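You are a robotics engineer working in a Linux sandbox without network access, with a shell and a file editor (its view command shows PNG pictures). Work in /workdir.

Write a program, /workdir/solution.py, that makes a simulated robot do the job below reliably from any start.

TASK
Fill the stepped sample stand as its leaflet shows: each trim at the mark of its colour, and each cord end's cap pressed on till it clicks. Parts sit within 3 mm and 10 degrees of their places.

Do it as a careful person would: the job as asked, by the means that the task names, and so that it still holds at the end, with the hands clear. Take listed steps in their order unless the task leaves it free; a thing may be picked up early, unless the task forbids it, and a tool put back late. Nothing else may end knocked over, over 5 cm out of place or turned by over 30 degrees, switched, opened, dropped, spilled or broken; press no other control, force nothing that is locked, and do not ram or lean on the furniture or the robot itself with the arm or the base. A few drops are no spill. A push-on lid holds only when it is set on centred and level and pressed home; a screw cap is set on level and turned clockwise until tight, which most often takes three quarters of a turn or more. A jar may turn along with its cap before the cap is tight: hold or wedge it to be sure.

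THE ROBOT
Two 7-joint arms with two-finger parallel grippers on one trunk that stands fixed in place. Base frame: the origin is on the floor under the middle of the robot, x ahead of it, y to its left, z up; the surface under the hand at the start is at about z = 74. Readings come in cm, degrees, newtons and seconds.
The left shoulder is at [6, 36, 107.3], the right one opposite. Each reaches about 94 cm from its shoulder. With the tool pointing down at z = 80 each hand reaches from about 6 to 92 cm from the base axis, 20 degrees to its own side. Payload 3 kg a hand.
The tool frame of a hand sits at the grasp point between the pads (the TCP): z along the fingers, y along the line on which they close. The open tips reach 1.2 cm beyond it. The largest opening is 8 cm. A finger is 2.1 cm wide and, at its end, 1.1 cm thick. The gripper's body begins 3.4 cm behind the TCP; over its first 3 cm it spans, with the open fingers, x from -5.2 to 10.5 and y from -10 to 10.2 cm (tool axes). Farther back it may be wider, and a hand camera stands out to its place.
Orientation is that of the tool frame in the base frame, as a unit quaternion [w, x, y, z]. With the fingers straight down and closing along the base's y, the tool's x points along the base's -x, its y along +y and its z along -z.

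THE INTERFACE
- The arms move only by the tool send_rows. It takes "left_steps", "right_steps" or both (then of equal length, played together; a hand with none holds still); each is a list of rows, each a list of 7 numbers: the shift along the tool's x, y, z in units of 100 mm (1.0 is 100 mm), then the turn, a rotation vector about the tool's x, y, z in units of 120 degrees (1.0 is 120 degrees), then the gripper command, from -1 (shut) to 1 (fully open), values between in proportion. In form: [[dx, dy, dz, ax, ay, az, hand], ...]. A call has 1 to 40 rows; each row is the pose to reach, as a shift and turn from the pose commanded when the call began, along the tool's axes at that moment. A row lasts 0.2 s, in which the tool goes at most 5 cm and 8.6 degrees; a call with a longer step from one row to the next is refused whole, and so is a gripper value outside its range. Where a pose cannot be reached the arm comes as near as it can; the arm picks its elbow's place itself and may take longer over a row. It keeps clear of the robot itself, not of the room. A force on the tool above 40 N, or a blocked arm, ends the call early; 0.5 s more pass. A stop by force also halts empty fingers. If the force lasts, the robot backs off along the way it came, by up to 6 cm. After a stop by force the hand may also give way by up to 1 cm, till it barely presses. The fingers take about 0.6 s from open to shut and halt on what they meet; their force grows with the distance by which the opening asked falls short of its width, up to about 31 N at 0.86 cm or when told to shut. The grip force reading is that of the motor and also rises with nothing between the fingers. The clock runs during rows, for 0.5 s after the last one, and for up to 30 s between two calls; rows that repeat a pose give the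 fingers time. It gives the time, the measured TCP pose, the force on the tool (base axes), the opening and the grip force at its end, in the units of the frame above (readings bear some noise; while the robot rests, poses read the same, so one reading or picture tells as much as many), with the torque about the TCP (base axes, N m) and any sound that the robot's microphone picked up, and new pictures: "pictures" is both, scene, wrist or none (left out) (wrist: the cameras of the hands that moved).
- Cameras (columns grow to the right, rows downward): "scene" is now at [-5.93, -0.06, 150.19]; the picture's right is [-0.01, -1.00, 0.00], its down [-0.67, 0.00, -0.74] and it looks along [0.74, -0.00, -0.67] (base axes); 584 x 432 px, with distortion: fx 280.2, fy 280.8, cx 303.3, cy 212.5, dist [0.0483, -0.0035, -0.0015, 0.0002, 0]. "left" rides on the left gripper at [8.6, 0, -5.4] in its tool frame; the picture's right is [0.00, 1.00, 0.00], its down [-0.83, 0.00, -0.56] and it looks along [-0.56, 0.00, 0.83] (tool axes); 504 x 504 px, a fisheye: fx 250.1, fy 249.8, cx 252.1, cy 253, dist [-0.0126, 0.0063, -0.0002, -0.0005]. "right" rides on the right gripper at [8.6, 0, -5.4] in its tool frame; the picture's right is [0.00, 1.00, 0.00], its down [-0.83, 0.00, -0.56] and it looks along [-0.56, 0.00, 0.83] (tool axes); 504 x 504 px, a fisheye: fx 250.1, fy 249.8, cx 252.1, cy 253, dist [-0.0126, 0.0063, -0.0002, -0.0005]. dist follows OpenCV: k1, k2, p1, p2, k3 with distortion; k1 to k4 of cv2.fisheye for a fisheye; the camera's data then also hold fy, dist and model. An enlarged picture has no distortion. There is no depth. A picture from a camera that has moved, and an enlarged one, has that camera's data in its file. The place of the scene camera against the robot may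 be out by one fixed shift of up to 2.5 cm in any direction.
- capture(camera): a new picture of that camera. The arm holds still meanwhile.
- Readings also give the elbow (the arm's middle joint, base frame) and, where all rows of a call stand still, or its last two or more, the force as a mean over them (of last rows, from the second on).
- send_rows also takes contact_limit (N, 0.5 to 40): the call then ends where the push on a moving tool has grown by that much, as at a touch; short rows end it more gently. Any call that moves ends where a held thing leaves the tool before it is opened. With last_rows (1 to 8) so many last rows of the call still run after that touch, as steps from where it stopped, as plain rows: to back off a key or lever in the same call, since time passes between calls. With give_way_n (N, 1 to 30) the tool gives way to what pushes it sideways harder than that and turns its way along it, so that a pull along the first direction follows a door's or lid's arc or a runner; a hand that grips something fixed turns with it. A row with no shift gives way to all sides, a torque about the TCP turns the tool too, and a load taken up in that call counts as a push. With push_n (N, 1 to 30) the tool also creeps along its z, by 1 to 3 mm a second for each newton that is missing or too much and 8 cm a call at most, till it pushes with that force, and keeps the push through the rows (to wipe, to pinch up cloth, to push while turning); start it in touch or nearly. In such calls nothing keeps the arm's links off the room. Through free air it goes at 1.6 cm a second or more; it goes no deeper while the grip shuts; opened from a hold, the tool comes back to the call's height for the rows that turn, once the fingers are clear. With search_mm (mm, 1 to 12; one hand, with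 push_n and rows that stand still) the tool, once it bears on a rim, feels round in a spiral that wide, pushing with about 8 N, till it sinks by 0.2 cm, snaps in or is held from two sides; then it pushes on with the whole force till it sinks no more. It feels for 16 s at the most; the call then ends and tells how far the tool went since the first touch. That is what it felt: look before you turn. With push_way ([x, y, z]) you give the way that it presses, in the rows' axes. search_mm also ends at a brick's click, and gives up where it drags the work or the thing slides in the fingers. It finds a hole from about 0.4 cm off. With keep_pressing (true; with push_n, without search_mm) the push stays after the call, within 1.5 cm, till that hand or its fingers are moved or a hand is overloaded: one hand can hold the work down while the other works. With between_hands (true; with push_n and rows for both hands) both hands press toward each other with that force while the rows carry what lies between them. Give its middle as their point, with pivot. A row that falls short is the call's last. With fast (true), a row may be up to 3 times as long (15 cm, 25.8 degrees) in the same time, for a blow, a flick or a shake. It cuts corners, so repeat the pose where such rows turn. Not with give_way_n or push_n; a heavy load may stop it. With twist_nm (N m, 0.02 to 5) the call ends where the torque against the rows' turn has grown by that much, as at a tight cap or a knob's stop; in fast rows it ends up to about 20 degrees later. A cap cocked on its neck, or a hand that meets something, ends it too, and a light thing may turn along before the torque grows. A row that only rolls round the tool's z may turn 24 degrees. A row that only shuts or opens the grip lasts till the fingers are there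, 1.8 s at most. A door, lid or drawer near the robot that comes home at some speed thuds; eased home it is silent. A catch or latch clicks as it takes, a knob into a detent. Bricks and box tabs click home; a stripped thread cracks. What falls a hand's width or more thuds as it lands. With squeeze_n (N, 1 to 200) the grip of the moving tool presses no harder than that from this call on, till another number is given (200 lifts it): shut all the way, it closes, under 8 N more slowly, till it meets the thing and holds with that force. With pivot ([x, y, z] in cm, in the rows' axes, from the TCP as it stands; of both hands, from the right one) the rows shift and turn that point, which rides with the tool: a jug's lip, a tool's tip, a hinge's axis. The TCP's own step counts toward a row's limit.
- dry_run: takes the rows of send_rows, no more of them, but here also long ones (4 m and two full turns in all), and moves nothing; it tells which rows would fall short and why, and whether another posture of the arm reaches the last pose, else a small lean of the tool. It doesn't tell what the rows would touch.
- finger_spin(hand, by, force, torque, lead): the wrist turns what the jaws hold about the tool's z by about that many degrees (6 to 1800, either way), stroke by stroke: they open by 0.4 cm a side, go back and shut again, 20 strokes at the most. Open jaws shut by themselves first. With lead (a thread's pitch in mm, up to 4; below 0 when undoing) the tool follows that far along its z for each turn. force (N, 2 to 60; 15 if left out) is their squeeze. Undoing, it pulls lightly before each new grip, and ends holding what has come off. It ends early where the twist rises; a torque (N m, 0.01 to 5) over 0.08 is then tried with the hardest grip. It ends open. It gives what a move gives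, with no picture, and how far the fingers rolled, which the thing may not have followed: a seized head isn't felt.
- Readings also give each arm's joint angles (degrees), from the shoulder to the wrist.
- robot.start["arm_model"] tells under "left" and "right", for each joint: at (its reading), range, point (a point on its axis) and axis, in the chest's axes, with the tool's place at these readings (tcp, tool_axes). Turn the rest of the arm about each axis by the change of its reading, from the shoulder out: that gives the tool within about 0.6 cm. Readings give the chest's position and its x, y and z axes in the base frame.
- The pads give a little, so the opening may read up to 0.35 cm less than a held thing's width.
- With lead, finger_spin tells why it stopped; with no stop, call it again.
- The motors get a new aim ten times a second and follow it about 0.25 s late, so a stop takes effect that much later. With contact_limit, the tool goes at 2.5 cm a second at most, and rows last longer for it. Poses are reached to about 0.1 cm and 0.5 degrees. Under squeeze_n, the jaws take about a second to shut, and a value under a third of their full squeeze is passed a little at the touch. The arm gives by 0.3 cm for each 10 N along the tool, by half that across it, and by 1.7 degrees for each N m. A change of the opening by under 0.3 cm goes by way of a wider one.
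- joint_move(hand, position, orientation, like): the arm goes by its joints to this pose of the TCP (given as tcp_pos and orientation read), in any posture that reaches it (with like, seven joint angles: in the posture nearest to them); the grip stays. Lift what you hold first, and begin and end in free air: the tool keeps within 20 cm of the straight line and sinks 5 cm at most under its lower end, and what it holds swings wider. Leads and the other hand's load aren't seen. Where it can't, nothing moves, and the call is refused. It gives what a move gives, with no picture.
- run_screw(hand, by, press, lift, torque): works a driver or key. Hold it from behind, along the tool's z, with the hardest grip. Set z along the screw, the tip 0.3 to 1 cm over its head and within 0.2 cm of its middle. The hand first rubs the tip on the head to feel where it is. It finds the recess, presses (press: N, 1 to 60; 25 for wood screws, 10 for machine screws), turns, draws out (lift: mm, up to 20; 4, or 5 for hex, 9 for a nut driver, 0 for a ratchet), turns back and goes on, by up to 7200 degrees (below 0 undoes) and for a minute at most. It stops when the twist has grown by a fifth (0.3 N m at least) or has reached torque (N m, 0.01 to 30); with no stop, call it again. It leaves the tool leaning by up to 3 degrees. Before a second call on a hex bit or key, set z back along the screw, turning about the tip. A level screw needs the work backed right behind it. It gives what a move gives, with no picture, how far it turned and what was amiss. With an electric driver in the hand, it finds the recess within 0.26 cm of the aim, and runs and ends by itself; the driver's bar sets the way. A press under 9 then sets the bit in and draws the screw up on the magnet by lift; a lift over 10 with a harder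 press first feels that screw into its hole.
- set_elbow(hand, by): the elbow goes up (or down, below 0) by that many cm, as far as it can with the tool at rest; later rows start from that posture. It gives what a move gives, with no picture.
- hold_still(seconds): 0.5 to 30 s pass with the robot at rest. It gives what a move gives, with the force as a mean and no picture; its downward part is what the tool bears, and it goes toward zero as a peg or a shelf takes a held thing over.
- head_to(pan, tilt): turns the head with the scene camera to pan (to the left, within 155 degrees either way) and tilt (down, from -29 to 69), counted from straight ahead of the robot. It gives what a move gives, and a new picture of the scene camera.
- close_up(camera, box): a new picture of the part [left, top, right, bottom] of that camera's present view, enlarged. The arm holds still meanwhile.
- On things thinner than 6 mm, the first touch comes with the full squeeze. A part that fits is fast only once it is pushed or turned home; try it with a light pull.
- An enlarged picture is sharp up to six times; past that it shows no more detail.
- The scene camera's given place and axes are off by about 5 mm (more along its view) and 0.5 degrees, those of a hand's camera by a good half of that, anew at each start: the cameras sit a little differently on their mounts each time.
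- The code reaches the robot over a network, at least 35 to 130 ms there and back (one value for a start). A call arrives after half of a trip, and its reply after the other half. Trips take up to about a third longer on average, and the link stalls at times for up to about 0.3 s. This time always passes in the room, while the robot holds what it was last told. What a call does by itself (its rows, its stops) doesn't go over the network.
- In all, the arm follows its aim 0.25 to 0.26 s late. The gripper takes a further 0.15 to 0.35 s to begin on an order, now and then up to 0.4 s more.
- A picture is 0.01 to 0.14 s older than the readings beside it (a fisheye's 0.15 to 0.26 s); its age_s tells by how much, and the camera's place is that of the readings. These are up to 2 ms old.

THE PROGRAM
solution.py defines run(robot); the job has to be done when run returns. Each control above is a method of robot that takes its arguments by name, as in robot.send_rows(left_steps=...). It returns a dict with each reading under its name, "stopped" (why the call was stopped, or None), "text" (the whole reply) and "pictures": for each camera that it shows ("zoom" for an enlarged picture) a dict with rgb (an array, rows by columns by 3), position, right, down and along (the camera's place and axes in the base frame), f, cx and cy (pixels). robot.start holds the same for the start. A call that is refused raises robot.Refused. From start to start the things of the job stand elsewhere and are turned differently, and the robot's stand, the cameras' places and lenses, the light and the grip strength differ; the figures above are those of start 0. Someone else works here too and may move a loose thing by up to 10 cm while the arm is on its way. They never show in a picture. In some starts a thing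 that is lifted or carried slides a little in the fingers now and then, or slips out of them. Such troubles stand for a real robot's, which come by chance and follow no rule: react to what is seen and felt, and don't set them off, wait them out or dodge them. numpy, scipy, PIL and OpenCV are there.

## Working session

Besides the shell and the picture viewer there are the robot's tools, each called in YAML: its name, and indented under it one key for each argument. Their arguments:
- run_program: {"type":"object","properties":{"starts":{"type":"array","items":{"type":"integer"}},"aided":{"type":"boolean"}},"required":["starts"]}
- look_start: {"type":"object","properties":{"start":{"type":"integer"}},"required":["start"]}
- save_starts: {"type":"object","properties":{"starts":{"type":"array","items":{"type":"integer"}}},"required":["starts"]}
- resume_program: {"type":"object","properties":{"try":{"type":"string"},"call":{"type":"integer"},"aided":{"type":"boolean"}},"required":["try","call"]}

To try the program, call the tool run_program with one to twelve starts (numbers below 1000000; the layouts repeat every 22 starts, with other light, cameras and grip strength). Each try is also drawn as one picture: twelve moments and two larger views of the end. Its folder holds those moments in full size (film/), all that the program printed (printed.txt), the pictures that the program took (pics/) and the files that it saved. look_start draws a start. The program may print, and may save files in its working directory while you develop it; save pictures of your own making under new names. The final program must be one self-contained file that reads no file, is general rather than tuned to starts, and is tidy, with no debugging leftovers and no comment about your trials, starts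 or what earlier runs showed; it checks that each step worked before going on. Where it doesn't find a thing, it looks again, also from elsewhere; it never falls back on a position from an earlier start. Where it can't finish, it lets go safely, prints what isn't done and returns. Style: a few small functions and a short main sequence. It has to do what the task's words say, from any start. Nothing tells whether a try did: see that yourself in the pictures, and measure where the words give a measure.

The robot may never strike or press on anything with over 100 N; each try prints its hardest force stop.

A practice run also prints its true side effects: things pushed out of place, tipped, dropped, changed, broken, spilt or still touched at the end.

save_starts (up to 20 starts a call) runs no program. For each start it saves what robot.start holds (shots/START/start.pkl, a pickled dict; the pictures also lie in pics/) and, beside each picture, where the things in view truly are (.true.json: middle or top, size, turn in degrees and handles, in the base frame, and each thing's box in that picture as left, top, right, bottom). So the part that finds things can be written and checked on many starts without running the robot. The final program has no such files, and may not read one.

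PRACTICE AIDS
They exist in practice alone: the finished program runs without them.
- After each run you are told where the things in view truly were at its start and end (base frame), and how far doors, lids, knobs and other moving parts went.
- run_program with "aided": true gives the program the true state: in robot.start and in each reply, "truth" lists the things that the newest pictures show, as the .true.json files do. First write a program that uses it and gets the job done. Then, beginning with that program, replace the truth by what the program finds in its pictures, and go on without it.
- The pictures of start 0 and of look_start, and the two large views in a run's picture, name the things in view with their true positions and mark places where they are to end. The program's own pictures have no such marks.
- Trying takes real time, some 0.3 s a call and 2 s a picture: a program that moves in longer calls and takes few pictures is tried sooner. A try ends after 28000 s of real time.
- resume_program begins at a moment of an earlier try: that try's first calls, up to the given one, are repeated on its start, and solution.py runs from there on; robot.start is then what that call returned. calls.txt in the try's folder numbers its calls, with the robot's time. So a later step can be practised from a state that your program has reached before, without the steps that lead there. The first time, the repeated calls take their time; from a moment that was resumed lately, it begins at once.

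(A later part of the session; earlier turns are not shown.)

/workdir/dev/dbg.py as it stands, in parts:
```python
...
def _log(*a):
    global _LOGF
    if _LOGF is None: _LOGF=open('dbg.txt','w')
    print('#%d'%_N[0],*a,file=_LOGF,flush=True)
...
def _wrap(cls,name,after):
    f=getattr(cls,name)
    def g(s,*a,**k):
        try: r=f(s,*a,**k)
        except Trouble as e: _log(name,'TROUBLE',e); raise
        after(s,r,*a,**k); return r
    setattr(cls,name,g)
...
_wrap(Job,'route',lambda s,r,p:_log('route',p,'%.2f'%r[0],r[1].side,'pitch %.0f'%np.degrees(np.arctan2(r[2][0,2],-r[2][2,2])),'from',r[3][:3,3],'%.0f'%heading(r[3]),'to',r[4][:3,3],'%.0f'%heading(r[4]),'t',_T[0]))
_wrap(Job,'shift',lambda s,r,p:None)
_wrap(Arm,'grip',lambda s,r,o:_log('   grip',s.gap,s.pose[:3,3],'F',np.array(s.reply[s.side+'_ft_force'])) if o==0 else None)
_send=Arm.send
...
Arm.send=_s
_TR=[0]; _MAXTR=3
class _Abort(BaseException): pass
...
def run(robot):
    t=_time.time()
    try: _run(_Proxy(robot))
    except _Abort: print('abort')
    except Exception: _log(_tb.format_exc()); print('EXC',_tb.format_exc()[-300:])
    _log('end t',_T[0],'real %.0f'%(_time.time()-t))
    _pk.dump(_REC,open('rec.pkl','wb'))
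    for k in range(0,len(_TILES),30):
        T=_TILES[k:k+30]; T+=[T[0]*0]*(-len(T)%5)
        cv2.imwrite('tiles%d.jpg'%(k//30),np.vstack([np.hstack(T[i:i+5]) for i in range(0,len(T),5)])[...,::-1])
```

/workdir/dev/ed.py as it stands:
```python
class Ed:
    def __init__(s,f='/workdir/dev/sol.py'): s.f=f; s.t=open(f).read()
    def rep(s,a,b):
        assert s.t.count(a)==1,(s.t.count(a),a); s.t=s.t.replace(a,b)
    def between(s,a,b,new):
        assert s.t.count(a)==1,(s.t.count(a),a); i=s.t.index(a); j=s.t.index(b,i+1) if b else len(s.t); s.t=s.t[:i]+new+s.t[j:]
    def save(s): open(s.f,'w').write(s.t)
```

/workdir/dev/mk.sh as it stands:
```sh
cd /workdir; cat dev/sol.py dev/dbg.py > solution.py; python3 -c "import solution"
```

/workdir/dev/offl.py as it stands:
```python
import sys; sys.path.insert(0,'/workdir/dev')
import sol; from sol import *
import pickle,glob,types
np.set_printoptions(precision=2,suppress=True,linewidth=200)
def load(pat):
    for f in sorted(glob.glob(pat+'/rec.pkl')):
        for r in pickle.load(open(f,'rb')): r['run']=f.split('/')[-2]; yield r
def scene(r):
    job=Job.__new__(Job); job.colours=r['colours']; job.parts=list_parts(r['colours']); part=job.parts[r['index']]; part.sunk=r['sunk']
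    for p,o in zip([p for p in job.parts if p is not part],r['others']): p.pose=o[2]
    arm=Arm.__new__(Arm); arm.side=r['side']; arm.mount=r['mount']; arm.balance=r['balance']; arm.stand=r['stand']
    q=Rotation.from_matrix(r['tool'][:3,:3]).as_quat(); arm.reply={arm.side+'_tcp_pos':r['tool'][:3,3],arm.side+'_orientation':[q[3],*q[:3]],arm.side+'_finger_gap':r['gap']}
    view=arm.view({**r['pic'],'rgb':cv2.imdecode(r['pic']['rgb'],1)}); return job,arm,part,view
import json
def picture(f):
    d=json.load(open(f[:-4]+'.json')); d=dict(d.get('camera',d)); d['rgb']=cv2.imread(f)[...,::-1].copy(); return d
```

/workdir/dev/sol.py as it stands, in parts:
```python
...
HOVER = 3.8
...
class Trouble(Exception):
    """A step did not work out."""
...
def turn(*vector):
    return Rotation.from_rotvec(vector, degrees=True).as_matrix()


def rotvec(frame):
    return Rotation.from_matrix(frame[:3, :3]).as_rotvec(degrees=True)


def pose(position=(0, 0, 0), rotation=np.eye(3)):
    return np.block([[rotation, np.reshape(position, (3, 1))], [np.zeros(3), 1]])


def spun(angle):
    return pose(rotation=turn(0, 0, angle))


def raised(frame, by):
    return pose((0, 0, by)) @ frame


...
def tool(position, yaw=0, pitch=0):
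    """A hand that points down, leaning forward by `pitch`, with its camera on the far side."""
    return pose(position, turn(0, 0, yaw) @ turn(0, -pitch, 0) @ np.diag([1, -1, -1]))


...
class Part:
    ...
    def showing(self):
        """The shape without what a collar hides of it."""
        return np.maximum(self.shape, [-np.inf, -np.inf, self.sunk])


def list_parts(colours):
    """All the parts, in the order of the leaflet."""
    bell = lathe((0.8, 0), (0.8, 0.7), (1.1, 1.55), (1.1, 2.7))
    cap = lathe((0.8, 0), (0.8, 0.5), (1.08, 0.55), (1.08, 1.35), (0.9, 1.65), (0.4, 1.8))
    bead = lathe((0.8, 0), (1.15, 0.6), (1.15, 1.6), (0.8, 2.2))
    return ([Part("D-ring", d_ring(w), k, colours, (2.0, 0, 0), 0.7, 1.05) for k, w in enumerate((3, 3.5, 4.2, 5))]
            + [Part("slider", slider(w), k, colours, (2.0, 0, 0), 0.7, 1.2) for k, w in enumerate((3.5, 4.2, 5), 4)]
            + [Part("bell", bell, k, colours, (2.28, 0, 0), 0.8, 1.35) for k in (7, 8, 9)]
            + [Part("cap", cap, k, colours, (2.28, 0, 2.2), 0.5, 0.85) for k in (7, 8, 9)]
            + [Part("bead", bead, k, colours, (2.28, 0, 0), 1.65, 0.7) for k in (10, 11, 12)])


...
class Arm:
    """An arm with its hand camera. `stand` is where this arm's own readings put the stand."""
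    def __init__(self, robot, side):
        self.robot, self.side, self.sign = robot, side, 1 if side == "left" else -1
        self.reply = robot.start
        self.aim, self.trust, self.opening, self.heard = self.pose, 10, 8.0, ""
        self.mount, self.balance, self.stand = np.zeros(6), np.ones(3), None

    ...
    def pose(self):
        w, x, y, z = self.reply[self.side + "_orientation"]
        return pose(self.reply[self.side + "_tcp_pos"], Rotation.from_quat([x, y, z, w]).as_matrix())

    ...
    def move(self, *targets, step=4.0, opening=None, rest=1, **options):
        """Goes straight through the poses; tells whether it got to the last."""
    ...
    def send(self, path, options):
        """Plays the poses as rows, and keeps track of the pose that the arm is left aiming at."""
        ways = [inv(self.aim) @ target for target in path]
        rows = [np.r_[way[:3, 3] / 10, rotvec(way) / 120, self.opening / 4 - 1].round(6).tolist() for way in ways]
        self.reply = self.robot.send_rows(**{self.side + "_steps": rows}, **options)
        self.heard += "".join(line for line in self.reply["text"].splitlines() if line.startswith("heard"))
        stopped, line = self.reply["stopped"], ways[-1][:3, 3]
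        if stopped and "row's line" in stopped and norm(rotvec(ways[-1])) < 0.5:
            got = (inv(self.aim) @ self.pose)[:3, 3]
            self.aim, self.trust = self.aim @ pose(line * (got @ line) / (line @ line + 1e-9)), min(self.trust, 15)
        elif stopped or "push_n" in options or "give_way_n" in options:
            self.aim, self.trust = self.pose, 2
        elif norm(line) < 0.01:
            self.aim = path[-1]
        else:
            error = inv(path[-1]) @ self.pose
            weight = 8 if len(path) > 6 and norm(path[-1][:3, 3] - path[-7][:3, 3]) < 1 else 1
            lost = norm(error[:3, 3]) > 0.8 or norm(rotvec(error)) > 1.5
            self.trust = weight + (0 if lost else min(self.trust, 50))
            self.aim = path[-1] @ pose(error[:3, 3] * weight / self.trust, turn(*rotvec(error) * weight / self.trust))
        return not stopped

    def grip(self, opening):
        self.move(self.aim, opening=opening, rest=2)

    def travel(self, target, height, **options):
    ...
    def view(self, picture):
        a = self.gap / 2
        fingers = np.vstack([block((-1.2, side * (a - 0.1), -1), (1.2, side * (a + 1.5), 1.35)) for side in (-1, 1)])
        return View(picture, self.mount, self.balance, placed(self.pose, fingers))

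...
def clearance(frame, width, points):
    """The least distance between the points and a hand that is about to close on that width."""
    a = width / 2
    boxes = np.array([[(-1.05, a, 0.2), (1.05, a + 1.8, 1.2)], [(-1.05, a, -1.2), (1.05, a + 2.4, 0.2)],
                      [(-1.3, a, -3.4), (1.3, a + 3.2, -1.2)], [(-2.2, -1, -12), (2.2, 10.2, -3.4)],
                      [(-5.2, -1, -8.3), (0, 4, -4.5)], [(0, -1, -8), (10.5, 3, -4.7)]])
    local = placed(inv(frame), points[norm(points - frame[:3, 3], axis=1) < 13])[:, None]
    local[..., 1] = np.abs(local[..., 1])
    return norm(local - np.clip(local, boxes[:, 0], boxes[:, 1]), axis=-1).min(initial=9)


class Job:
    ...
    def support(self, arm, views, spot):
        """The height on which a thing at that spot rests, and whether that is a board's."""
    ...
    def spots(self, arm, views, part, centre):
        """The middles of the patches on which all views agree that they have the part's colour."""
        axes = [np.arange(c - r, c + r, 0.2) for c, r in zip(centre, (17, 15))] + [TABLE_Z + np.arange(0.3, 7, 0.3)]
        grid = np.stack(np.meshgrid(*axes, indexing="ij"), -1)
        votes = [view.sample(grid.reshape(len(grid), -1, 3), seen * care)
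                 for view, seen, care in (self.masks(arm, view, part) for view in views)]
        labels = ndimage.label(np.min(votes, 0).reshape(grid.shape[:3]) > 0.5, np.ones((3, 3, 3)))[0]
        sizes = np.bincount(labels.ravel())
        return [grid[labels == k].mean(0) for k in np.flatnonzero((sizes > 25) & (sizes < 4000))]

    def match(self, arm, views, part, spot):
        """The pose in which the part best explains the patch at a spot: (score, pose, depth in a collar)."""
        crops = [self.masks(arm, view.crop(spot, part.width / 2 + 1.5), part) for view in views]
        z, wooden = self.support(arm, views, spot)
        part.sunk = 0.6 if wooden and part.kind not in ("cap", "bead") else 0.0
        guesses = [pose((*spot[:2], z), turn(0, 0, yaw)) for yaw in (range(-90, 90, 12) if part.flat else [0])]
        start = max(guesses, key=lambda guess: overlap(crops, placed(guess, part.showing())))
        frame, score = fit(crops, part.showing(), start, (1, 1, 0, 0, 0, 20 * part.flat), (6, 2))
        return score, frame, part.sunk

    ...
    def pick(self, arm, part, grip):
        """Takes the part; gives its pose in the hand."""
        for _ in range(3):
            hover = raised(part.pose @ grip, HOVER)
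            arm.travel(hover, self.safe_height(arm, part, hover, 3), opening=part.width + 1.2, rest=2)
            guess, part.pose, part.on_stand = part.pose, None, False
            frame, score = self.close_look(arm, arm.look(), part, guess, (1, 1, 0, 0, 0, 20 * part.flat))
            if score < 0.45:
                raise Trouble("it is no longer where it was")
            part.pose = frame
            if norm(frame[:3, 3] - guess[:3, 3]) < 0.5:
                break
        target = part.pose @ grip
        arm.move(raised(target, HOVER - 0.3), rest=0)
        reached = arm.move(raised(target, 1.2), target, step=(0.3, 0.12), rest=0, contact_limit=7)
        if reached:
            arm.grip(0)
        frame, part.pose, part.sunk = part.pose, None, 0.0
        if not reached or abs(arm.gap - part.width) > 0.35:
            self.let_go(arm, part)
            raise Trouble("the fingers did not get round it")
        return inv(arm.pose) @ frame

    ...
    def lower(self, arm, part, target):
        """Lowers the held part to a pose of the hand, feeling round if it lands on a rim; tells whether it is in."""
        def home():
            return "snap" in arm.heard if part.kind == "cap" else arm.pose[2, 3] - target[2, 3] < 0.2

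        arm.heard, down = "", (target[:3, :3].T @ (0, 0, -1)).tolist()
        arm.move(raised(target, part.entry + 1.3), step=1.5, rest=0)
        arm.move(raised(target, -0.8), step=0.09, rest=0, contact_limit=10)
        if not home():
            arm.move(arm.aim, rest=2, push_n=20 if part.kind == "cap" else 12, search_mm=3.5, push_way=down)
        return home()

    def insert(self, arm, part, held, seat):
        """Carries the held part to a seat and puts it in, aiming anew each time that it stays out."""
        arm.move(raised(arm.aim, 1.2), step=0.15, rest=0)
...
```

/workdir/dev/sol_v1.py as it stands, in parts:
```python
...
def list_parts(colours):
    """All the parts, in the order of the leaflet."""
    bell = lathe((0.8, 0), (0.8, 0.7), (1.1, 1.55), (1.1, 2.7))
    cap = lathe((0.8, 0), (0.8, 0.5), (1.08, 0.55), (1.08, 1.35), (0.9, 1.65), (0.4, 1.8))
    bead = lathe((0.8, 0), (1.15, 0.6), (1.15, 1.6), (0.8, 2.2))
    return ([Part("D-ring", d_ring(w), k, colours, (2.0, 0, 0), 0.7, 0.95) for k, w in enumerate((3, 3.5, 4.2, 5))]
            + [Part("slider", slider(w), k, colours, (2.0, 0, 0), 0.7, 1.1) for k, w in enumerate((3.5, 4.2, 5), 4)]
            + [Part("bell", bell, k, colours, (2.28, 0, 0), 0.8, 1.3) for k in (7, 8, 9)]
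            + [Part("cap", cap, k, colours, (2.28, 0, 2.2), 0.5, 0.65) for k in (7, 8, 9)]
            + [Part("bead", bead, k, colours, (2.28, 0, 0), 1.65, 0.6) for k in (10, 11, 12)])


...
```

```bash
cd /workdir && cat > /tmp/e2.py <<'EOF'
import sys; sys.path.insert(0,'/workdir/dev')
from ed import Ed
e=Ed()
e.rep("0.7, 1.05) for","0.7, 0.95) for"); e.rep("0.5, 0.85) for","0.5, 1.0) for")
e.rep("(sizes > 25) & (sizes < 4000)","(sizes > 25) & (sizes < 12000)")
e.rep("zip(centre, (17, 15))","zip(centre, (19, 15))")
e.rep('''        guesses = [pose((*spot[:2], z), turn(0, 0, yaw))''','''        ray = spot - np.mean([view.eye for view in views], 0)
        spot = spot + ray * (z + part.showing()[..., 2].mean() - spot[2]) / ray[2]
        guesses = [pose((*spot[:2], z), turn(0, 0, yaw))''')
e.rep("[(-2.2, -1, -12), (2.2, 10.2, -3.4)]","[(-3.2, -1, -12), (3.2, 10.2, -3.3)]")
e.rep("self.aim, self.trust, self.opening, self.heard = self.pose, 10, 8.0, \"\"","self.aim, self.opening, self.heard = self.pose, 8.0, \"\"")
e.between("        stopped, line = self.reply","    def grip(self",'''        error = inv(path[-1]) @ self.pose
        strayed = norm(error[:3, 3]) > 0.8 or norm(rotvec(error)) > 1.5
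        self.aim = self.pose if strayed or options else path[-1]
        return not self.reply["stopped"]

    def ease(self, target, limit):
        """Comes down on a pose gently. After such a move the reading tells well what the arm is aiming at."""
        return self.move(raised(target, 0.7), target, step=(0.35, 0.1), rest=0, contact_limit=limit)

''')
e.rep('''        arm.move(raised(target, HOVER - 0.3), rest=0)
        reached = arm.move(raised(target, 1.2), target, step=(0.3, 0.12), rest=0, contact_limit=7)
''','''        arm.move(raised(target, HOVER - 0.3), rest=0)
        reached = arm.ease(raised(target, 0.7), 7) and arm.ease(target, 7)
''')
e.rep('''        arm.move(raised(target, part.entry + 1.3), step=1.5, rest=0)
        arm.move(raised(target, -0.8), step=0.09, rest=0, contact_limit=10)
        if not home():
''','''        arm.move(raised(target, part.entry + 1.3), step=1.5, rest=0)
        if arm.ease(raised(target, part.entry + 0.45), 6):
            arm.move(raised(target, part.entry + 0.15), raised(target, -1.4), step=0.09, rest=0,
                     contact_limit=14 if part.kind == "cap" else 6)
        if arm.gap < part.width - 0.6:
            raise Trouble("it slipped out")
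        if not home():
''')
e.save()
e=Ed('/workdir/dev/dbg.py')
e.rep("_wrap(Job,'shift',lambda s,r,p:None)","""_wrap(Job,'shift',lambda s,r,p:None)
_wrap(Job,'match',lambda s,r,arm,v,p,spot:_log('   match',p,'%.2f'%r[0],r[1][:3,3]) if 0.3<r[0]<0.65 else None)""")
e.save()
EOF
python3 /tmp/e2.py && sh dev/mk.sh && python3 - <<'EOF'
import sys; sys.path.insert(0,'/workdir/dev')
from offl import *
r=list(load('runs/015_start5'))[-1]; job,arm,part,view=scene(r)
views=[arm.view(picture('runs/015_start5/pics/%d_left.png'%k)) for k in (136,138)]
part=job.parts[6]; print(part)
for s in job.spots(arm,views,part,(72,31)): m=job.match(arm,views,part,s); print(s,job.support(arm,views,s),m[0],m[1][:3,3])
EOF
```

```text
yellow slider
[86.42 31.09 76.9 ] (np.float64(74.82817892170776), np.True_) 0.831823 [86.55 31.08 74.83]
```

```bash
cd /workdir && cat > dev/exp2.py <<'EOF'

import os
_st=int(os.path.basename(os.getcwd()).split('start')[-1]) if 'start' in os.getcwd() else -1
def _probe(robot):
    a=Arm(robot,'left'); a.move(pose((55,40,100),a.aim[:3,:3])); a.move(tool((70,52,95))@spun(180)); a.move(tool((70,52,95))@spun(90)); a.move(tool((70,52,90)),opening=4)
    for p in (0,15,30,45,52,58,64,70,80,0,-15,-22,-28,-35,-45):
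        x=84 if p>40 else 66 if p>-1 else 60
        guess=max(1.2*np.cos(np.radians(p))+1.05*abs(np.sin(np.radians(p))),5.2*np.sin(np.radians(p))-3.4*np.cos(np.radians(p)),-10.5*np.sin(np.radians(p))-3.4*np.cos(np.radians(p)))
        a.move(raised(a.aim,3),tool((x,52,74+guess+3.5),0,p),tool((x,52,74+guess+1),0,p))
        a.move(raised(a.aim,-3.8),step=.1,rest=0,contact_limit=3)
        P=a.pose; _log('PROBE',p,'z',P[2,3]-74,'guess %.2f'%guess,'pitch %.1f'%np.degrees(np.arctan2(P[0,2],-P[2,2])),'M',a.reply['left_moment'])
    a.move(raised(a.aim,8))
if _st==22: _run=_probe
EOF
cat dev/sol.py dev/dbg.py dev/exp2.py > solution.py
```

```text
(no output)
```

run_program:
  starts: [22,3,4,6,7,8]
  aided: true

```text
start 22: the program ran to its end; ended at 114 s after 35 calls; force stops 0; side effects: none; picture: runs/016_start22/film.png
truly, at the start (base frame, cm): d-ring middle [67.8, 25.7, 76.2], turned -69.0 degrees; d-ring middle [74.7, 36.5, 76.3], turned -69.0 degrees; d-ring middle [82.3, 31.3, 76.4], turned -69.0 degrees; d-ring middle [65.0, 32.8, 76.6], turned -69.0 degrees; strap slider middle [77.5, 29.4, 76.3], turned -69.0 degrees; strap slider middle [69.9, 34.6, 76.3], turned -69.0 degrees; strap slider middle [79.6, 38.4, 76.3], turned -69.0 degrees; cord end bell middle [80.9, -34.7, 76.2], turned -106.0 degrees; cord end bell middle [83.7, -24.7, 76.2], turned -106.0 degrees; cord end bell middle [82.3, -29.7, 76.2], turned -106.0 degrees; cord bead middle [67.4, -11.2, 75.1], turned -85.0 degrees; cord bead middle [67.9, -3.3, 75.1], turned -69.0 degrees; cord bead middle [64.3, 1.5, 75.1], turned -128.0 degrees; cord end cap middle [76.2, -27.9, 75.8], turned -106.0 degrees; cord end cap middle [74.7, -32.9, 75.8], turned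 -106.0 degrees; cord end cap middle [77.6, -22.9, 75.8], turned -106.0 degrees
truly, at the end (base frame, cm): d-ring middle [67.8, 25.7, 76.2], turned -69.0 degrees; d-ring middle [74.7, 36.5, 76.3], turned -69.0 degrees; d-ring middle [82.3, 31.3, 76.4], turned -69.0 degrees; d-ring middle [65.0, 32.8, 76.6], turned -69.0 degrees; strap slider middle [77.5, 29.4, 76.3], turned -69.0 degrees; strap slider middle [69.9, 34.6, 76.3], turned -69.0 degrees; strap slider middle [79.6, 38.4, 76.3], turned -69.0 degrees; cord end bell middle [80.9, -34.7, 76.2], turned -106.0 degrees; cord end bell middle [83.7, -24.7, 76.2], turned -106.0 degrees; cord end bell middle [82.3, -29.7, 76.2], turned -106.0 degrees; cord bead middle [67.4, -11.2, 75.1], turned -85.0 degrees; cord bead middle [67.9, -3.3, 75.1], turned -69.0 degrees; cord bead middle [64.3, 1.5, 75.1], turned -128.0 degrees; cord end cap middle [76.2, -27.9, 75.8], turned -106.0 degrees; cord end cap middle [74.7, -32.9, 75.8], turned -106.0 degrees; cord end cap middle [77.6, -22.9, 75.8], turned -106.0 degrees

start 3: the program ran to its end; ended at 701 s after 397 calls; force stops 0; side effects: none; picture: runs/016_start3/film.png
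truly, at the start (base frame, cm): d-ring middle [69.3, 34.7, 76.2], turned -120.0 degrees; d-ring middle [82.1, 36.0, 76.3], turned -120.0 degrees; d-ring middle [82.7, 26.9, 76.4], turned -120.0 degrees; d-ring middle [73.1, 41.3, 76.6], turned -120.0 degrees; strap slider middle [78.2, 29.5, 76.3], turned -120.0 degrees; strap slider middle [77.6, 38.7, 76.3], turned -120.0 degrees; strap slider middle [86.6, 33.4, 76.3], turned -120.0 degrees; cord end bell middle [82.2, -36.1, 76.2], turned -113.0 degrees; cord end bell middle [86.3, -26.5, 76.2], turned -113.0 degrees; cord end bell middle [84.3, -31.3, 76.2], turned -113.0 degrees; cord bead middle [65.4, -5.3, 75.1], turned -78.0 degrees; cord bead middle [67.3, 15.7, 75.1], turned -115.0 degrees; cord bead middle [66.1, -0.7, 75.1], turned -65.0 degrees; cord end cap middle [78.4, -28.8, 75.8], turned -113.0 degrees; cord end cap middle [76.3, -33.6, 75.8], turned -113.0 degrees; cord end cap middle [80.4, -24.0, 75.8], turned -113.0 degrees
truly, at the end (base frame, cm): d-ring middle [88.7, 12.8, 80.1], turned -91.0 degrees; d-ring middle [88.7, 6.4, 80.2], turned -90.0 degrees; d-ring middle [88.7, -0.6, 80.3], turned -91.0 degrees; d-ring middle [88.7, -8.2, 80.5], turned -90.0 degrees; strap slider middle [83.2, 10.8, 78.6], turned -90.0 degrees; strap slider middle [83.2, 2.4, 78.6], turned -90.0 degrees; strap slider middle [83.2, -6.6, 78.6], turned -90.0 degrees; cord end bell middle [77.3, 14.0, 76.9], turned -104.0 degrees; cord end bell middle [77.3, 9.2, 76.9], turned -82.0 degrees; cord end bell middle [77.3, 4.4, 76.9], turned -113.0 degrees; cord bead middle [77.3, -0.8, 76.7], turned -86.0 degrees; cord bead middle [77.3, -5.6, 76.7], turned -93.0 degrees; cord bead middle [77.3, -10.5,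 76.7], turned -69.0 degrees; cord end cap middle [77.3, 14.0, 78.6], turned -92.0 degrees; cord end cap middle [77.3, 9.2, 78.6], turned -115.0 degrees; cord end cap middle [77.3, 4.4, 78.6], turned -106.0 degrees

start 4: the program ran to its end; ended at 720 s after 414 calls; force stops 0; side effects: none; picture: runs/016_start4/film.png
truly, at the start (base frame, cm): d-ring middle [64.7, 32.8, 76.2], turned -120.0 degrees; d-ring middle [77.5, 34.2, 76.3], turned -120.0 degrees; d-ring middle [78.2, 25.0, 76.4], turned -120.0 degrees; d-ring middle [68.5, 39.4, 76.6], turned -120.0 degrees; strap slider middle [73.7, 27.6, 76.3], turned -120.0 degrees; strap slider middle [73.0, 36.8, 76.3], turned -120.0 degrees; strap slider middle [82.0, 31.6, 76.3], turned -120.0 degrees; cord end bell middle [77.0, -27.8, 76.2], turned -89.0 degrees; cord end bell middle [76.8, -17.4, 76.2], turned -89.0 degrees; cord end bell middle [76.9, -22.6, 76.2], turned -89.0 degrees; cord bead middle [70.5, -10.3, 75.1], turned -116.0 degrees; cord bead middle [69.7, 12.5, 75.1], turned -98.0 degrees; cord bead middle [69.2, -4.5, 75.1], turned -65.0 degrees; cord end cap middle [70.5, -22.7, 75.8], turned -89.0 degrees; cord end cap middle [70.6, -27.9, 75.8], turned -89.0 degrees; cord end cap middle [70.4, -17.5, 75.8], turned -89.0 degrees
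truly, at the end (base frame, cm): d-ring middle [88.7, 12.7, 80.1], turned -90.0 degrees; d-ring middle [88.7, 6.4, 80.2], turned -90.0 degrees; d-ring middle [88.7, -0.7, 80.3], turned -91.0 degrees; d-ring middle [88.7, -8.3, 80.5], turned -90.0 degrees; strap slider middle [83.2, 10.8, 78.6], turned -90.0 degrees; strap slider middle [83.2, 2.3, 78.6], turned -90.0 degrees; strap slider middle [83.2, -6.6, 78.6], turned -90.0 degrees; cord end bell middle [77.3, 13.9, 76.9], turned -61.0 degrees; cord end bell middle [77.3, 9.2, 76.9], turned -88.0 degrees; cord end bell middle [77.3, 4.4, 76.9], turned -36.0 degrees; cord bead middle [77.3, -0.8, 76.7], turned -93.0 degrees; cord bead middle [77.3, -5.6, 76.7], turned -114.0 degrees; cord bead middle [77.3, -10.4, 76.7], turned -66.0 degrees; cord end cap middle [77.3, 13.9, 78.6], turned -75.0 degrees; cord end cap middle [77.3, 9.2, 78.6], turned -75.0 degrees; cord end cap middle [77.3, 4.4, 78.6], turned -90.0 degrees

start 6: the program ran to its end; ended at 451 s after 246 calls; force stops 0; side effects: none; picture: runs/016_start6/film.png
truly, at the start (base frame, cm): d-ring middle [68.6, 23.6, 76.2], turned -55.0 degrees; d-ring middle [72.9, 35.8, 76.3], turned -55.0 degrees; d-ring middle [81.5, 32.5, 76.4], turned -55.0 degrees; d-ring middle [64.3, 29.8, 76.6], turned -55.0 degrees; strap slider middle [77.2, 29.5, 76.3], turned -55.0 degrees; strap slider middle [68.6, 32.8, 76.3], turned -55.0 degrees; strap slider middle [77.1, 38.7, 76.3], turned -55.0 degrees; cord end bell middle [82.8, -31.0, 76.2], turned -121.0 degrees; cord end bell middle [88.2, -22.1, 76.2], turned -121.0 degrees; cord end bell middle [85.5, -26.6, 76.2], turned -121.0 degrees; cord bead middle [61.5, 1.4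, 75.1], turned -125.0 degrees; cord bead middle [68.1, 15.1, 75.1], turned -61.0 degrees; cord bead middle [69.4, -7.5, 75.1], turned -109.0 degrees; cord end cap middle [80.0, -23.3, 75.8], turned -121.0 degrees; cord end cap middle [77.3, -27.8, 75.8], turned -121.0 degrees; cord end cap middle [82.7, -18.8, 75.8], turned -121.0 degrees
truly, at the end (base frame, cm): d-ring middle [88.5, 12.8, 80.1], turned -90.0 degrees; d-ring middle [88.5, 6.4, 80.2], turned -91.0 degrees; d-ring middle [88.5, -0.6, 80.3], turned -91.0 degrees; d-ring middle [88.5, -8.1, 80.5], turned -90.0 degrees; strap slider middle [78.1, 30.1, 75.6], turned -56.0 degrees; strap slider middle [83.0, 2.5, 78.6], turned -90.0 degrees; strap slider middle [83.0, -6.5, 78.6], turned -90.0 degrees; cord end bell middle [82.8, -31.0, 76.2], turned -121.0 degrees; cord end bell middle [88.2, -22.1, 76.2], turned -121.0 degrees; cord end bell middle [85.5, -26.6, 76.2], turned -121.0 degrees; cord bead middle [61.5, 1.4, 75.1], turned -125.0 degrees; cord bead middle [68.1, 15.1, 75.1], turned -61.0 degrees; cord bead middle [69.4, -7.5, 75.1], turned -109.0 degrees; cord end cap middle [80.0, -23.3, 75.8], turned -121.0 degrees; cord end cap middle [77.3, -27.8, 75.8], turned -121.0 degrees; cord end cap middle [82.7, -18.8, 75.8], turned -121.0 degrees
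orange slider: stopped in row 8 (left hand): the held thing left the tool; the commanded pose is now the measured one
orange slider: it is not to be seen
orange slider: it is not to be seen
abort

start 7: the program ran to its end; ended at 738 s after 415 calls; force stops 0; side effects: none; picture: runs/016_start7/film.png
truly, at the start (base frame, cm): d-ring middle [70.0, 23.6, 76.2], turned -73.0 degrees; d-ring middle [77.7, 33.9, 76.3], turned -73.0 degrees; d-ring middle [84.9, 28.1, 76.4], turned -73.0 degrees; d-ring middle [67.8, 30.9, 76.6], turned -73.0 degrees; strap slider middle [79.9, 26.6, 76.3], turned -73.0 degrees; strap slider middle [72.7, 32.4, 76.3], turned -73.0 degrees; strap slider middle [82.7, 35.4, 76.3], turned -73.0 degrees; cord end bell middle [85.0, -30.2, 76.2], turned -96.0 degrees; cord end bell middle [86.1, -19.8, 76.2], turned -96.0 degrees; cord end bell middle [85.5, -25.0, 76.2], turned -96.0 degrees; cord bead middle [67.7, -4.0, 75.1], turned -118.0 degrees; cord bead middle [68.6, 13.1, 75.1], turned -66.0 degrees; cord bead middle [70.5, 1.5, 75.1], turned -114.0 degrees; cord end cap middle [79.2, -24.3, 75.8], turned -96.0 degrees; cord end cap middle [78.6, -29.5, 75.8], turned -96.0 degrees; cord end cap middle [79.7, -19.1, 75.8], turned -96.0 degrees
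truly, at the end (base frame, cm): d-ring middle [88.5, 12.8, 80.1], turned -90.0 degrees; d-ring middle [88.5, 6.5, 80.2], turned -91.0 degrees; d-ring middle [88.5, -0.6, 80.3], turned -90.0 degrees; d-ring middle [88.5, -8.1, 80.5], turned -90.0 degrees; strap slider middle [83.0, 10.8, 78.6], turned -90.0 degrees; strap slider middle [83.0, 2.5, 78.6], turned -90.0 degrees; strap slider middle [83.0, -6.5, 78.6], turned -90.0 degrees; cord end bell middle [77.1, 14.1, 76.9], turned -88.0 degrees; cord end bell middle [77.1, 9.3, 76.9], turned -66.0 degrees; cord end bell middle [77.1, 4.5, 76.9], turned -96.0 degrees; cord bead middle [77.1, -0.7, 76.7], turned -103.0 degrees; cord bead middle [77.1, -5.6, 76.7], turned -52.0 degrees; cord bead middle [77.0, -10.3, 76.7], turned -99.0 degrees; cord end cap middle [77.1, 14.1, 78.6], turned -72.0 degrees; cord end cap middle [77.1, 9.3, 78.6], turned -95.0 degrees; cord end cap middle [77.1, 4.5, 78.6], turned -89.0 degrees

start 8: the program ran to its end; ended at 707 s after 402 calls; force stops 0; side effects: none; picture: runs/016_start8/film.png
truly, at the start (base frame, cm): d-ring middle [69.0, 25.3, 76.2], turned -80.0 degrees; d-ring middle [77.9, 34.6, 76.3], turned -80.0 degrees; d-ring middle [84.4, 28.1, 76.4], turned -80.0 degrees; d-ring middle [67.7, 32.8, 76.6], turned -80.0 degrees; strap slider middle [79.3, 27.2, 76.3], turned -80.0 degrees; strap slider middle [72.8, 33.7, 76.3], turned -80.0 degrees; strap slider middle [83.0, 35.6, 76.3], turned -80.0 degrees; cord end bell middle [85.7, -30.6, 76.2], turned -62.0 degrees; cord end bell middle [80.8, -21.5, 76.2], turned -62.0 degrees; cord end bell middle [83.3, -26.0, 76.2], turned -62.0 degrees; cord bead middle [63.0, -0.6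, 75.1], turned -62.0 degrees; cord bead middle [71.3, 17.4, 75.1], turned -96.0 degrees; cord bead middle [69.7, -2.1, 75.1], turned -89.0 degrees; cord end cap middle [77.6, -29.0, 75.8], turned -62.0 degrees; cord end cap middle [80.0, -33.6, 75.8], turned -62.0 degrees; cord end cap middle [75.2, -24.5, 75.8], turned -62.0 degrees
truly, at the end (base frame, cm): d-ring middle [88.7, 12.7, 80.1], turned -91.0 degrees; d-ring middle [88.7, 6.4, 80.2], turned -91.0 degrees; d-ring middle [88.7, -0.7, 80.3], turned -91.0 degrees; d-ring middle [88.7, -8.2, 80.5], turned -90.0 degrees; strap slider middle [83.2, 10.8, 78.6], turned -91.0 degrees; strap slider middle [83.2, 2.4, 78.6], turned -90.0 degrees; strap slider middle [83.2, -6.6, 78.6], turned -90.0 degrees; cord end bell middle [77.3, 14.0, 76.9], turned -33.0 degrees; cord end bell middle [77.3, 9.2, 76.9], turned -61.0 degrees; cord end bell middle [77.3, 4.4, 76.9], turned -39.0 degrees; cord bead middle [77.3, -0.8, 76.7], turned -47.0 degrees; cord bead middle [77.2, -5.7, 76.7], turned -74.0 degrees; cord bead middle [77.2, -10.4, 76.7], turned -99.0 degrees; cord end cap middle [77.3, 14.0, 78.6], turned -55.0 degrees; cord end cap middle [77.3, 9.2, 78.6], turned -47.0 degrees; cord end cap middle [77.3, 4.4, 78.6], turned -62.0 degrees
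```

```bash
cd /workdir && cat > dev/summ.py <<'EOF'
import sys,glob,re,numpy as np
np.set_printoptions(precision=2,suppress=True,linewidth=200)
def vec(s): return np.array([float(v) for v in s.split()])
G={};L={};H={}
for d in sorted(sum([glob.glob(p) for p in sys.argv[1:]],[])):
    ls=open(d+'/dbg.txt').read().splitlines(); n=s=0; ev=[]; part=''
    for i,l in enumerate(ls):
        if ' route ' in l: part=' '.join(l.split()[2:4]); kind=part.split()[1]
        if 'LOWER' in l:
            n+=1; s+='ch:' in l or "[' [" in l; e=vec(re.search(r'(?:True|False) \[(.*?)\]',l)[1])
            if 'False' in l: ev.append(l.split()[0]+' '+part+' stuck %s'%e)
            else: L.setdefault(kind,[]).append([*e,'ch:' in l or "[' [" in l])
        if 'FOOT' in l or 'TROUBLE' in l and 'shift' in l or 'NOT SEEN' in l or 'Traceback' in l or 'NOTE' in l: ev.append(' '.join(l.split())[:110])
        if ' grip ' in l and 'guard True' in ls[i-1]: G.setdefault(kind,[]).append(vec(re.search(r'\[(.*?)\]',ls[i-1])[1]))
        if ' held ' in l:
            sc=float(re.search(r'sc (\S+)',l)[1]); m=re.findall(r'\[(.*?)\]',l); D=vec(m[0]); R=vec(m[1])
            t=vec(re.search(r'\[(.*?)\]',ls[i+1])[1]) if ' true ' in ls[i+1] else None
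            if t is not None: H.setdefault(kind,[]).append(t)
            if sc<.8 or abs(D).max()>.22 or abs(R).max()>4 or t is not None and abs(t-[0,.03,.12]).max()>.22: ev.append('%s %s held sc %.2f d %s %s true %s'%(l.split()[0],part,sc,D,R,' '.join(ls[i+1].split()[2:]) if t is not None else ''))
        if '  look ' in l:
            sc=float(re.search(r'sc (\S+)',l)[1]); D=vec(re.findall(r'\[(.*?)\]',l)[0])
            if sc<.62 or abs(D).max()>.5: ev.append(' '.join(l.split())[:70])
        if ' stand [' in l and abs(vec(re.search(r'\[(.*?)\]',l)[1])).max()>.35: ev.append(' '.join(l.split()))
    print(d[5:],'lowers',n,'searches',s,ls[-1]); [print('    ',e) for e in ev]
for name,T in (('grip err',G),('lower',L),('held true-fit',H)):
    print(name,'; '.join('%s %s±%s'%(k,np.mean(v,0),np.std(v,0)[:3]) for k,v in T.items()))
EOF
grep PROBE runs/016_start22/dbg.txt; python3 dev/summ.py 'runs/016_start[3-8]'; grep -v "stand\|survey\|OFF" runs/016_start6/dbg.txt | tail -14 | cut -c1-170
```

```text
#6 PROBE 0 z 15.579999999999998 guess 1.20 pitch 0.0 M [-0.02, 0.0, -0.08]
#8 PROBE 15 z 1.4300000000000068 guess 1.43 pitch 14.7 M [0.04, 0.0, 0.03]
#10 PROBE 30 z 1.5699999999999932 guess 1.56 pitch 30.4 M [-0.03, 0.02, 0.03]
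#12 PROBE 45 z 1.5799999999999983 guess 1.59 pitch 44.8 M [0.01, -0.03, 0.01]
#14 PROBE 52 z 1.5799999999999983 guess 2.00 pitch 52.0 M [0.0, -0.01, 0.02]
#16 PROBE 58 z 2.010000000000005 guess 2.61 pitch 57.9 M [-0.01, 0.05, 0.01]
#18 PROBE 64 z 2.730000000000004 guess 3.18 pitch 64.2 M [0.0, 0.03, -0.01]
#20 PROBE 70 z 3.3599999999999994 guess 3.72 pitch 70.0 M [0.03, 0.0, 0.03]
#22 PROBE 80 z 4.340000000000003 guess 4.53 pitch 79.8 M [-0.03, 0.0, 0.03]
#24 PROBE 0 z 1.3700000000000045 guess 1.20 pitch 11.9 M [0.04, -0.03, -0.01]
#26 PROBE -15 z 1.3799999999999955 guess 1.43 pitch 11.0 M [-0.01, 0.02, 0.01]
#28 PROBE -22 z 1.3799999999999955 guess 1.51 pitch 11.0 M [-0.02, 0.02, 0.01]
#30 PROBE -28 z 1.3900000000000006 guess 1.93 pitch 11.0 M [-0.02, 0.02, 0.01]
#32 PROBE -35 z 1.3599999999999994 guess 3.24 pitch 11.0 M [-0.02, 0.0, 0.0]
#34 PROBE -45 z 1.3900000000000006 guess 5.02 pitch 10.8 M [0.01, 0.0, 0.0]
#197    match orange slider 0.51 [68.15 15.18 73.96]
#197    match orange slider 0.46 [77.68 30.07 74.86]
#197    match orange bead 0.49 [77.89 29.97 74.86]
#206    match yellow cap 0.61 [ 86.02 -26.54  74.77]
#215    match orange slider 0.51 [68.14 15.19 73.96]
#215    match orange slider 0.46 [77.71 30.07 74.86]
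#215    match orange bead 0.48 [77.92 29.96 74.86]
#224    match yellow cap 0.61 [ 86.05 -26.57  74.77]
#233    match orange slider 0.51 [68.17 15.15 73.96]
#233    match orange slider 0.46 [77.71 30.07 74.86]
#233    match orange bead 0.48 [77.91 29.96 74.86]
#242    match yellow cap 0.64 [ 86.03 -26.58  74.77]
#246 ABORT at it is not to be seen
#246 end t 451.4 real 605Traceback (most recent call last):
  File "/workdir/dev/summ.py", line 16, in <module>
    sc=float(re.search(r'sc (\S+)',l)[1]); m=re.findall(r'\[(.*?)\]',l); D=vec(m[0]); R=vec(m[1])
             ~~~~~~~~~~~~~~~~~~~~~~~~^^^
TypeError: 'NoneType' object is not subscriptable
```

```bash
cd /workdir && sed -i "s/if ' held ' in l:/if '   held ' in l:/" dev/summ.py; grep -v PROBE runs/016_start22/dbg.txt | cut -c1-150 | sed -n '1,4p;12,17p'; python3 dev/summ.py 'runs/016_start[3-8]'; grep -v "stand\|survey\|OFF\|match" runs/016_start6/dbg.txt | tail -12 | cut -c1-170; grep -n "^18[0-9]\|^17[5-9]" runs/016_start6/calls.txt | cut -c1-150 | head -20
```

```text
#4    OFF left [ 0.14 -0.18  0.46] [0.   0.11 9.52]
#5    OFF left [ 4.23 -0.5  17.31] [0.   0.11 9.98]
#6    guard True [-0.17  0.39 -0.13]
#8    stop left row 13 (left hand): F limit [] [66.01 52.03 75.43] F [-0.4 -0.9  0.4] gap 3.98
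#23    OFF left [ 2.67 -0.18  2.9 ] [ 0.11 11.93  0.23]
#24    stop left row 39 (left hand): F limit [] [68.55 52.08 75.37] F [ 0.2  0.5 -0.7] gap 3.98
#25    OFF left [8.39 0.06 1.94] [ 0.14 26.02  0.21]
#26    stop left row 33 (left hand): F limit [] [68.32 52.   75.38] F [0.3 0.7 0.1] gap 3.98
#27    OFF left [ 8.36 -0.12  1.94] [ 0.16 33.02  0.21]
#28    stop left row 33 (left hand): F limit [] [68.38 51.89 75.38] F [ 0.2  0.  -0.6] gap 3.98
016_start3 lowers 18 searches 1 #397 end t 700.5 real 863
     #141 stand NOT SEEN
     #163 purple slider held sc 0.94 d [ 0.03  0.03 -0.  ] [-0.2  1.  -0. ] true [-0.09 -0.02 -0.13] tilt 0 yaw 0.0
016_start4 lowers 18 searches 1 #414 end t 720.2 real 904
     #81 stand NOT SEEN
     #143 stand NOT SEEN
     #165 purple slider held sc 0.92 d [ 0.08  0.01 -0.  ] [-0.1  1.9  0.1] true [-0.17 0.05 -0.11] tilt 0 yaw 0.0
     #308 red cap held sc 0.91 d [-0.05 -0.19  0.  ] [ 0.  0. -0.] true [0.14 0.11 0.38] tilt 0 yaw 15.0
016_start6 lowers 8 searches 1 #246 end t 451.4 real 605
     #43 stand NOT SEEN
     #124 stand NOT SEEN
     #146 purple slider held sc 0.92 d [ 0.08 -0.03 -0.  ] [ 0.1  1.4 -0. ] true [-0.07 0.11 -0.15] tilt 0 yaw 0.0
     #150 purple slider stuck [0.15 0.03 0.21]
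     #153 FOOT [ 0. 0. -0.21]
     #193 shift TROUBLE stopped in row 8 (left hand): the held thing left the tool; the commanded pose is now the m
016_start7 lowers 18 searches 2 #415 end t 738.0 real 882
     #102 red D-ring held sc 0.90 d [-0.02 -0.08  0.  ] [-0.2 -1.3  0.1] true [0.14 0.05 0.34] tilt 4 yaw -1.0
     #141 stand NOT SEEN
016_start8 lowers 18 searches 3 #402 end t 706.9 real 857
     #143 stand NOT SEEN
     #287 yellow cap held sc 0.93 d [-0.06 -0.01  0.  ] [-0.1 -0.  -0. ] true [0.24 0.05 0.17] tilt 0 yaw 28.0
     #306 red cap held sc 0.95 d [ 0.02 -0.05  0.  ] [ 0. -0.  0.] true [ 0.23 -0.01 0.25] tilt 1 yaw 36.0
grip err D-ring [ 0.   -0.01 -0.01]±[0.06 0.06 0.06]; slider [ 0.01  0.01 -0.02]±[0.05 0.04 0.07]; bell [-0.04 -0.02 -0.03]±[0.05 0.04 0.08]; cap [ 0.05 -0.02  0.  ]±[0.04 0.05 0.04]; bead [ 0.01 -0.02 -0.02]±[0.04 0.06 0.03]
lower D-ring [-0.06  0.02 -0.07  0.1 ]±[0.07 0.06 0.08]; slider [-0.04  0.02 -0.05  0.07]±[0.08 0.05 0.07]; bell [-0.01  0.01 -0.08  0.33]±[0.07 0.05 0.04]; cap [ 0.01  0.04 -0.23  0.  ]±[0.06 0.02 0.06]; bead [-0.02  0.01 -0.04  0.  ]±[0.02 0.05 0.04]
held true-fit D-ring [0.06 0.03 0.18]±[0.08 0.05 0.08]; slider [0.01 0.06 0.08]±[0.07 0.04 0.12]; bell [0.08 0.04 0.2 ]±[0.1  0.06 0.05]; cap [0.12 0.06 0.25]±[0.1  0.06 0.06]; bead [-0.01  0.05  0.15]±[0.08 0.04 0.04]
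#184    look yellow slider sc 0.94 d [-0.06  0.06  0.  ] [ 0.   0.  -0.1] at [82.86 -6.59 77.16] gap 5.9
#184      true [ 0.14  0.09 -0.01] tilt 0 yaw 0.0
#184 route orange slider 0.92 left pitch 24 from [77.13 29.49 74.86] 36 to [8.2 9.  1.6] -0 t 331.3
#187    look orange slider sc 0.92 d [-0.03 -0.12  0.  ] [ 0.   0.  -1.1] at [77.18 29.37 74.86] gap 4.68
#187      true [ 0.02  0.03 -0.01] tilt 0 yaw 34.0
#189    guard True [ 0.16 -0.05 -0.17]
#190    guard True [0.02 0.1  0.07]
#191    grip 3.39 [77.58 29.74 77.66] F [ 0.  -0.1 -0.6]
#193    stop left row 8 (left hand): the held thing left the tool; cmd is now the measured one [] [82.16 14.06 85.48] F [ 1.  -0.4 -0.9] gap 0.0
#193 shift TROUBLE stopped in row 8 (left hand): the held thing left the tool; the commanded pose is now the measured one
#246 ABORT at it is not to be seen
#246 end t 451.4 real 605
175:175 318.9 s capture
176:176 319.0 s close_up
177:177 319.9 s send_rows
178:178 322.3 s send_rows
179:179 326.8 s send_rows
180:180 328.4 s send_rows
181:181 329.7 s send_rows
182:182 331.3 s send_rows
183:183 331.3 s capture
184:184 331.5 s close_up
185:185 335.4 s send_rows
186:186 335.5 s capture
187:187 335.5 s close_up
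188:188 336.4 s send_rows
189:189 340.0 s send_rows
```

```bash
cd /workdir && cat > /tmp/e3.py <<'EOF'
import sys; sys.path.insert(0,'/workdir/dev')
from ed import Ed
e=Ed('/workdir/dev/dbg.py')
e.rep("_MAXTR=3","_MAXTR=1")
e.rep("    _log('end t'","    _log('NOTE',[(t['name'],t['centre'],t['yaw'],t['tilt']) for t in _TRUTH[0] or [] if t['tilt']>8]) if _TR[0] else None\n    _log('end t'")
e.save()
EOF
python3 /tmp/e3.py; sh dev/mk.sh; cp dev/sol.py dev/sol_v2.py
```

```text
(no output)
```

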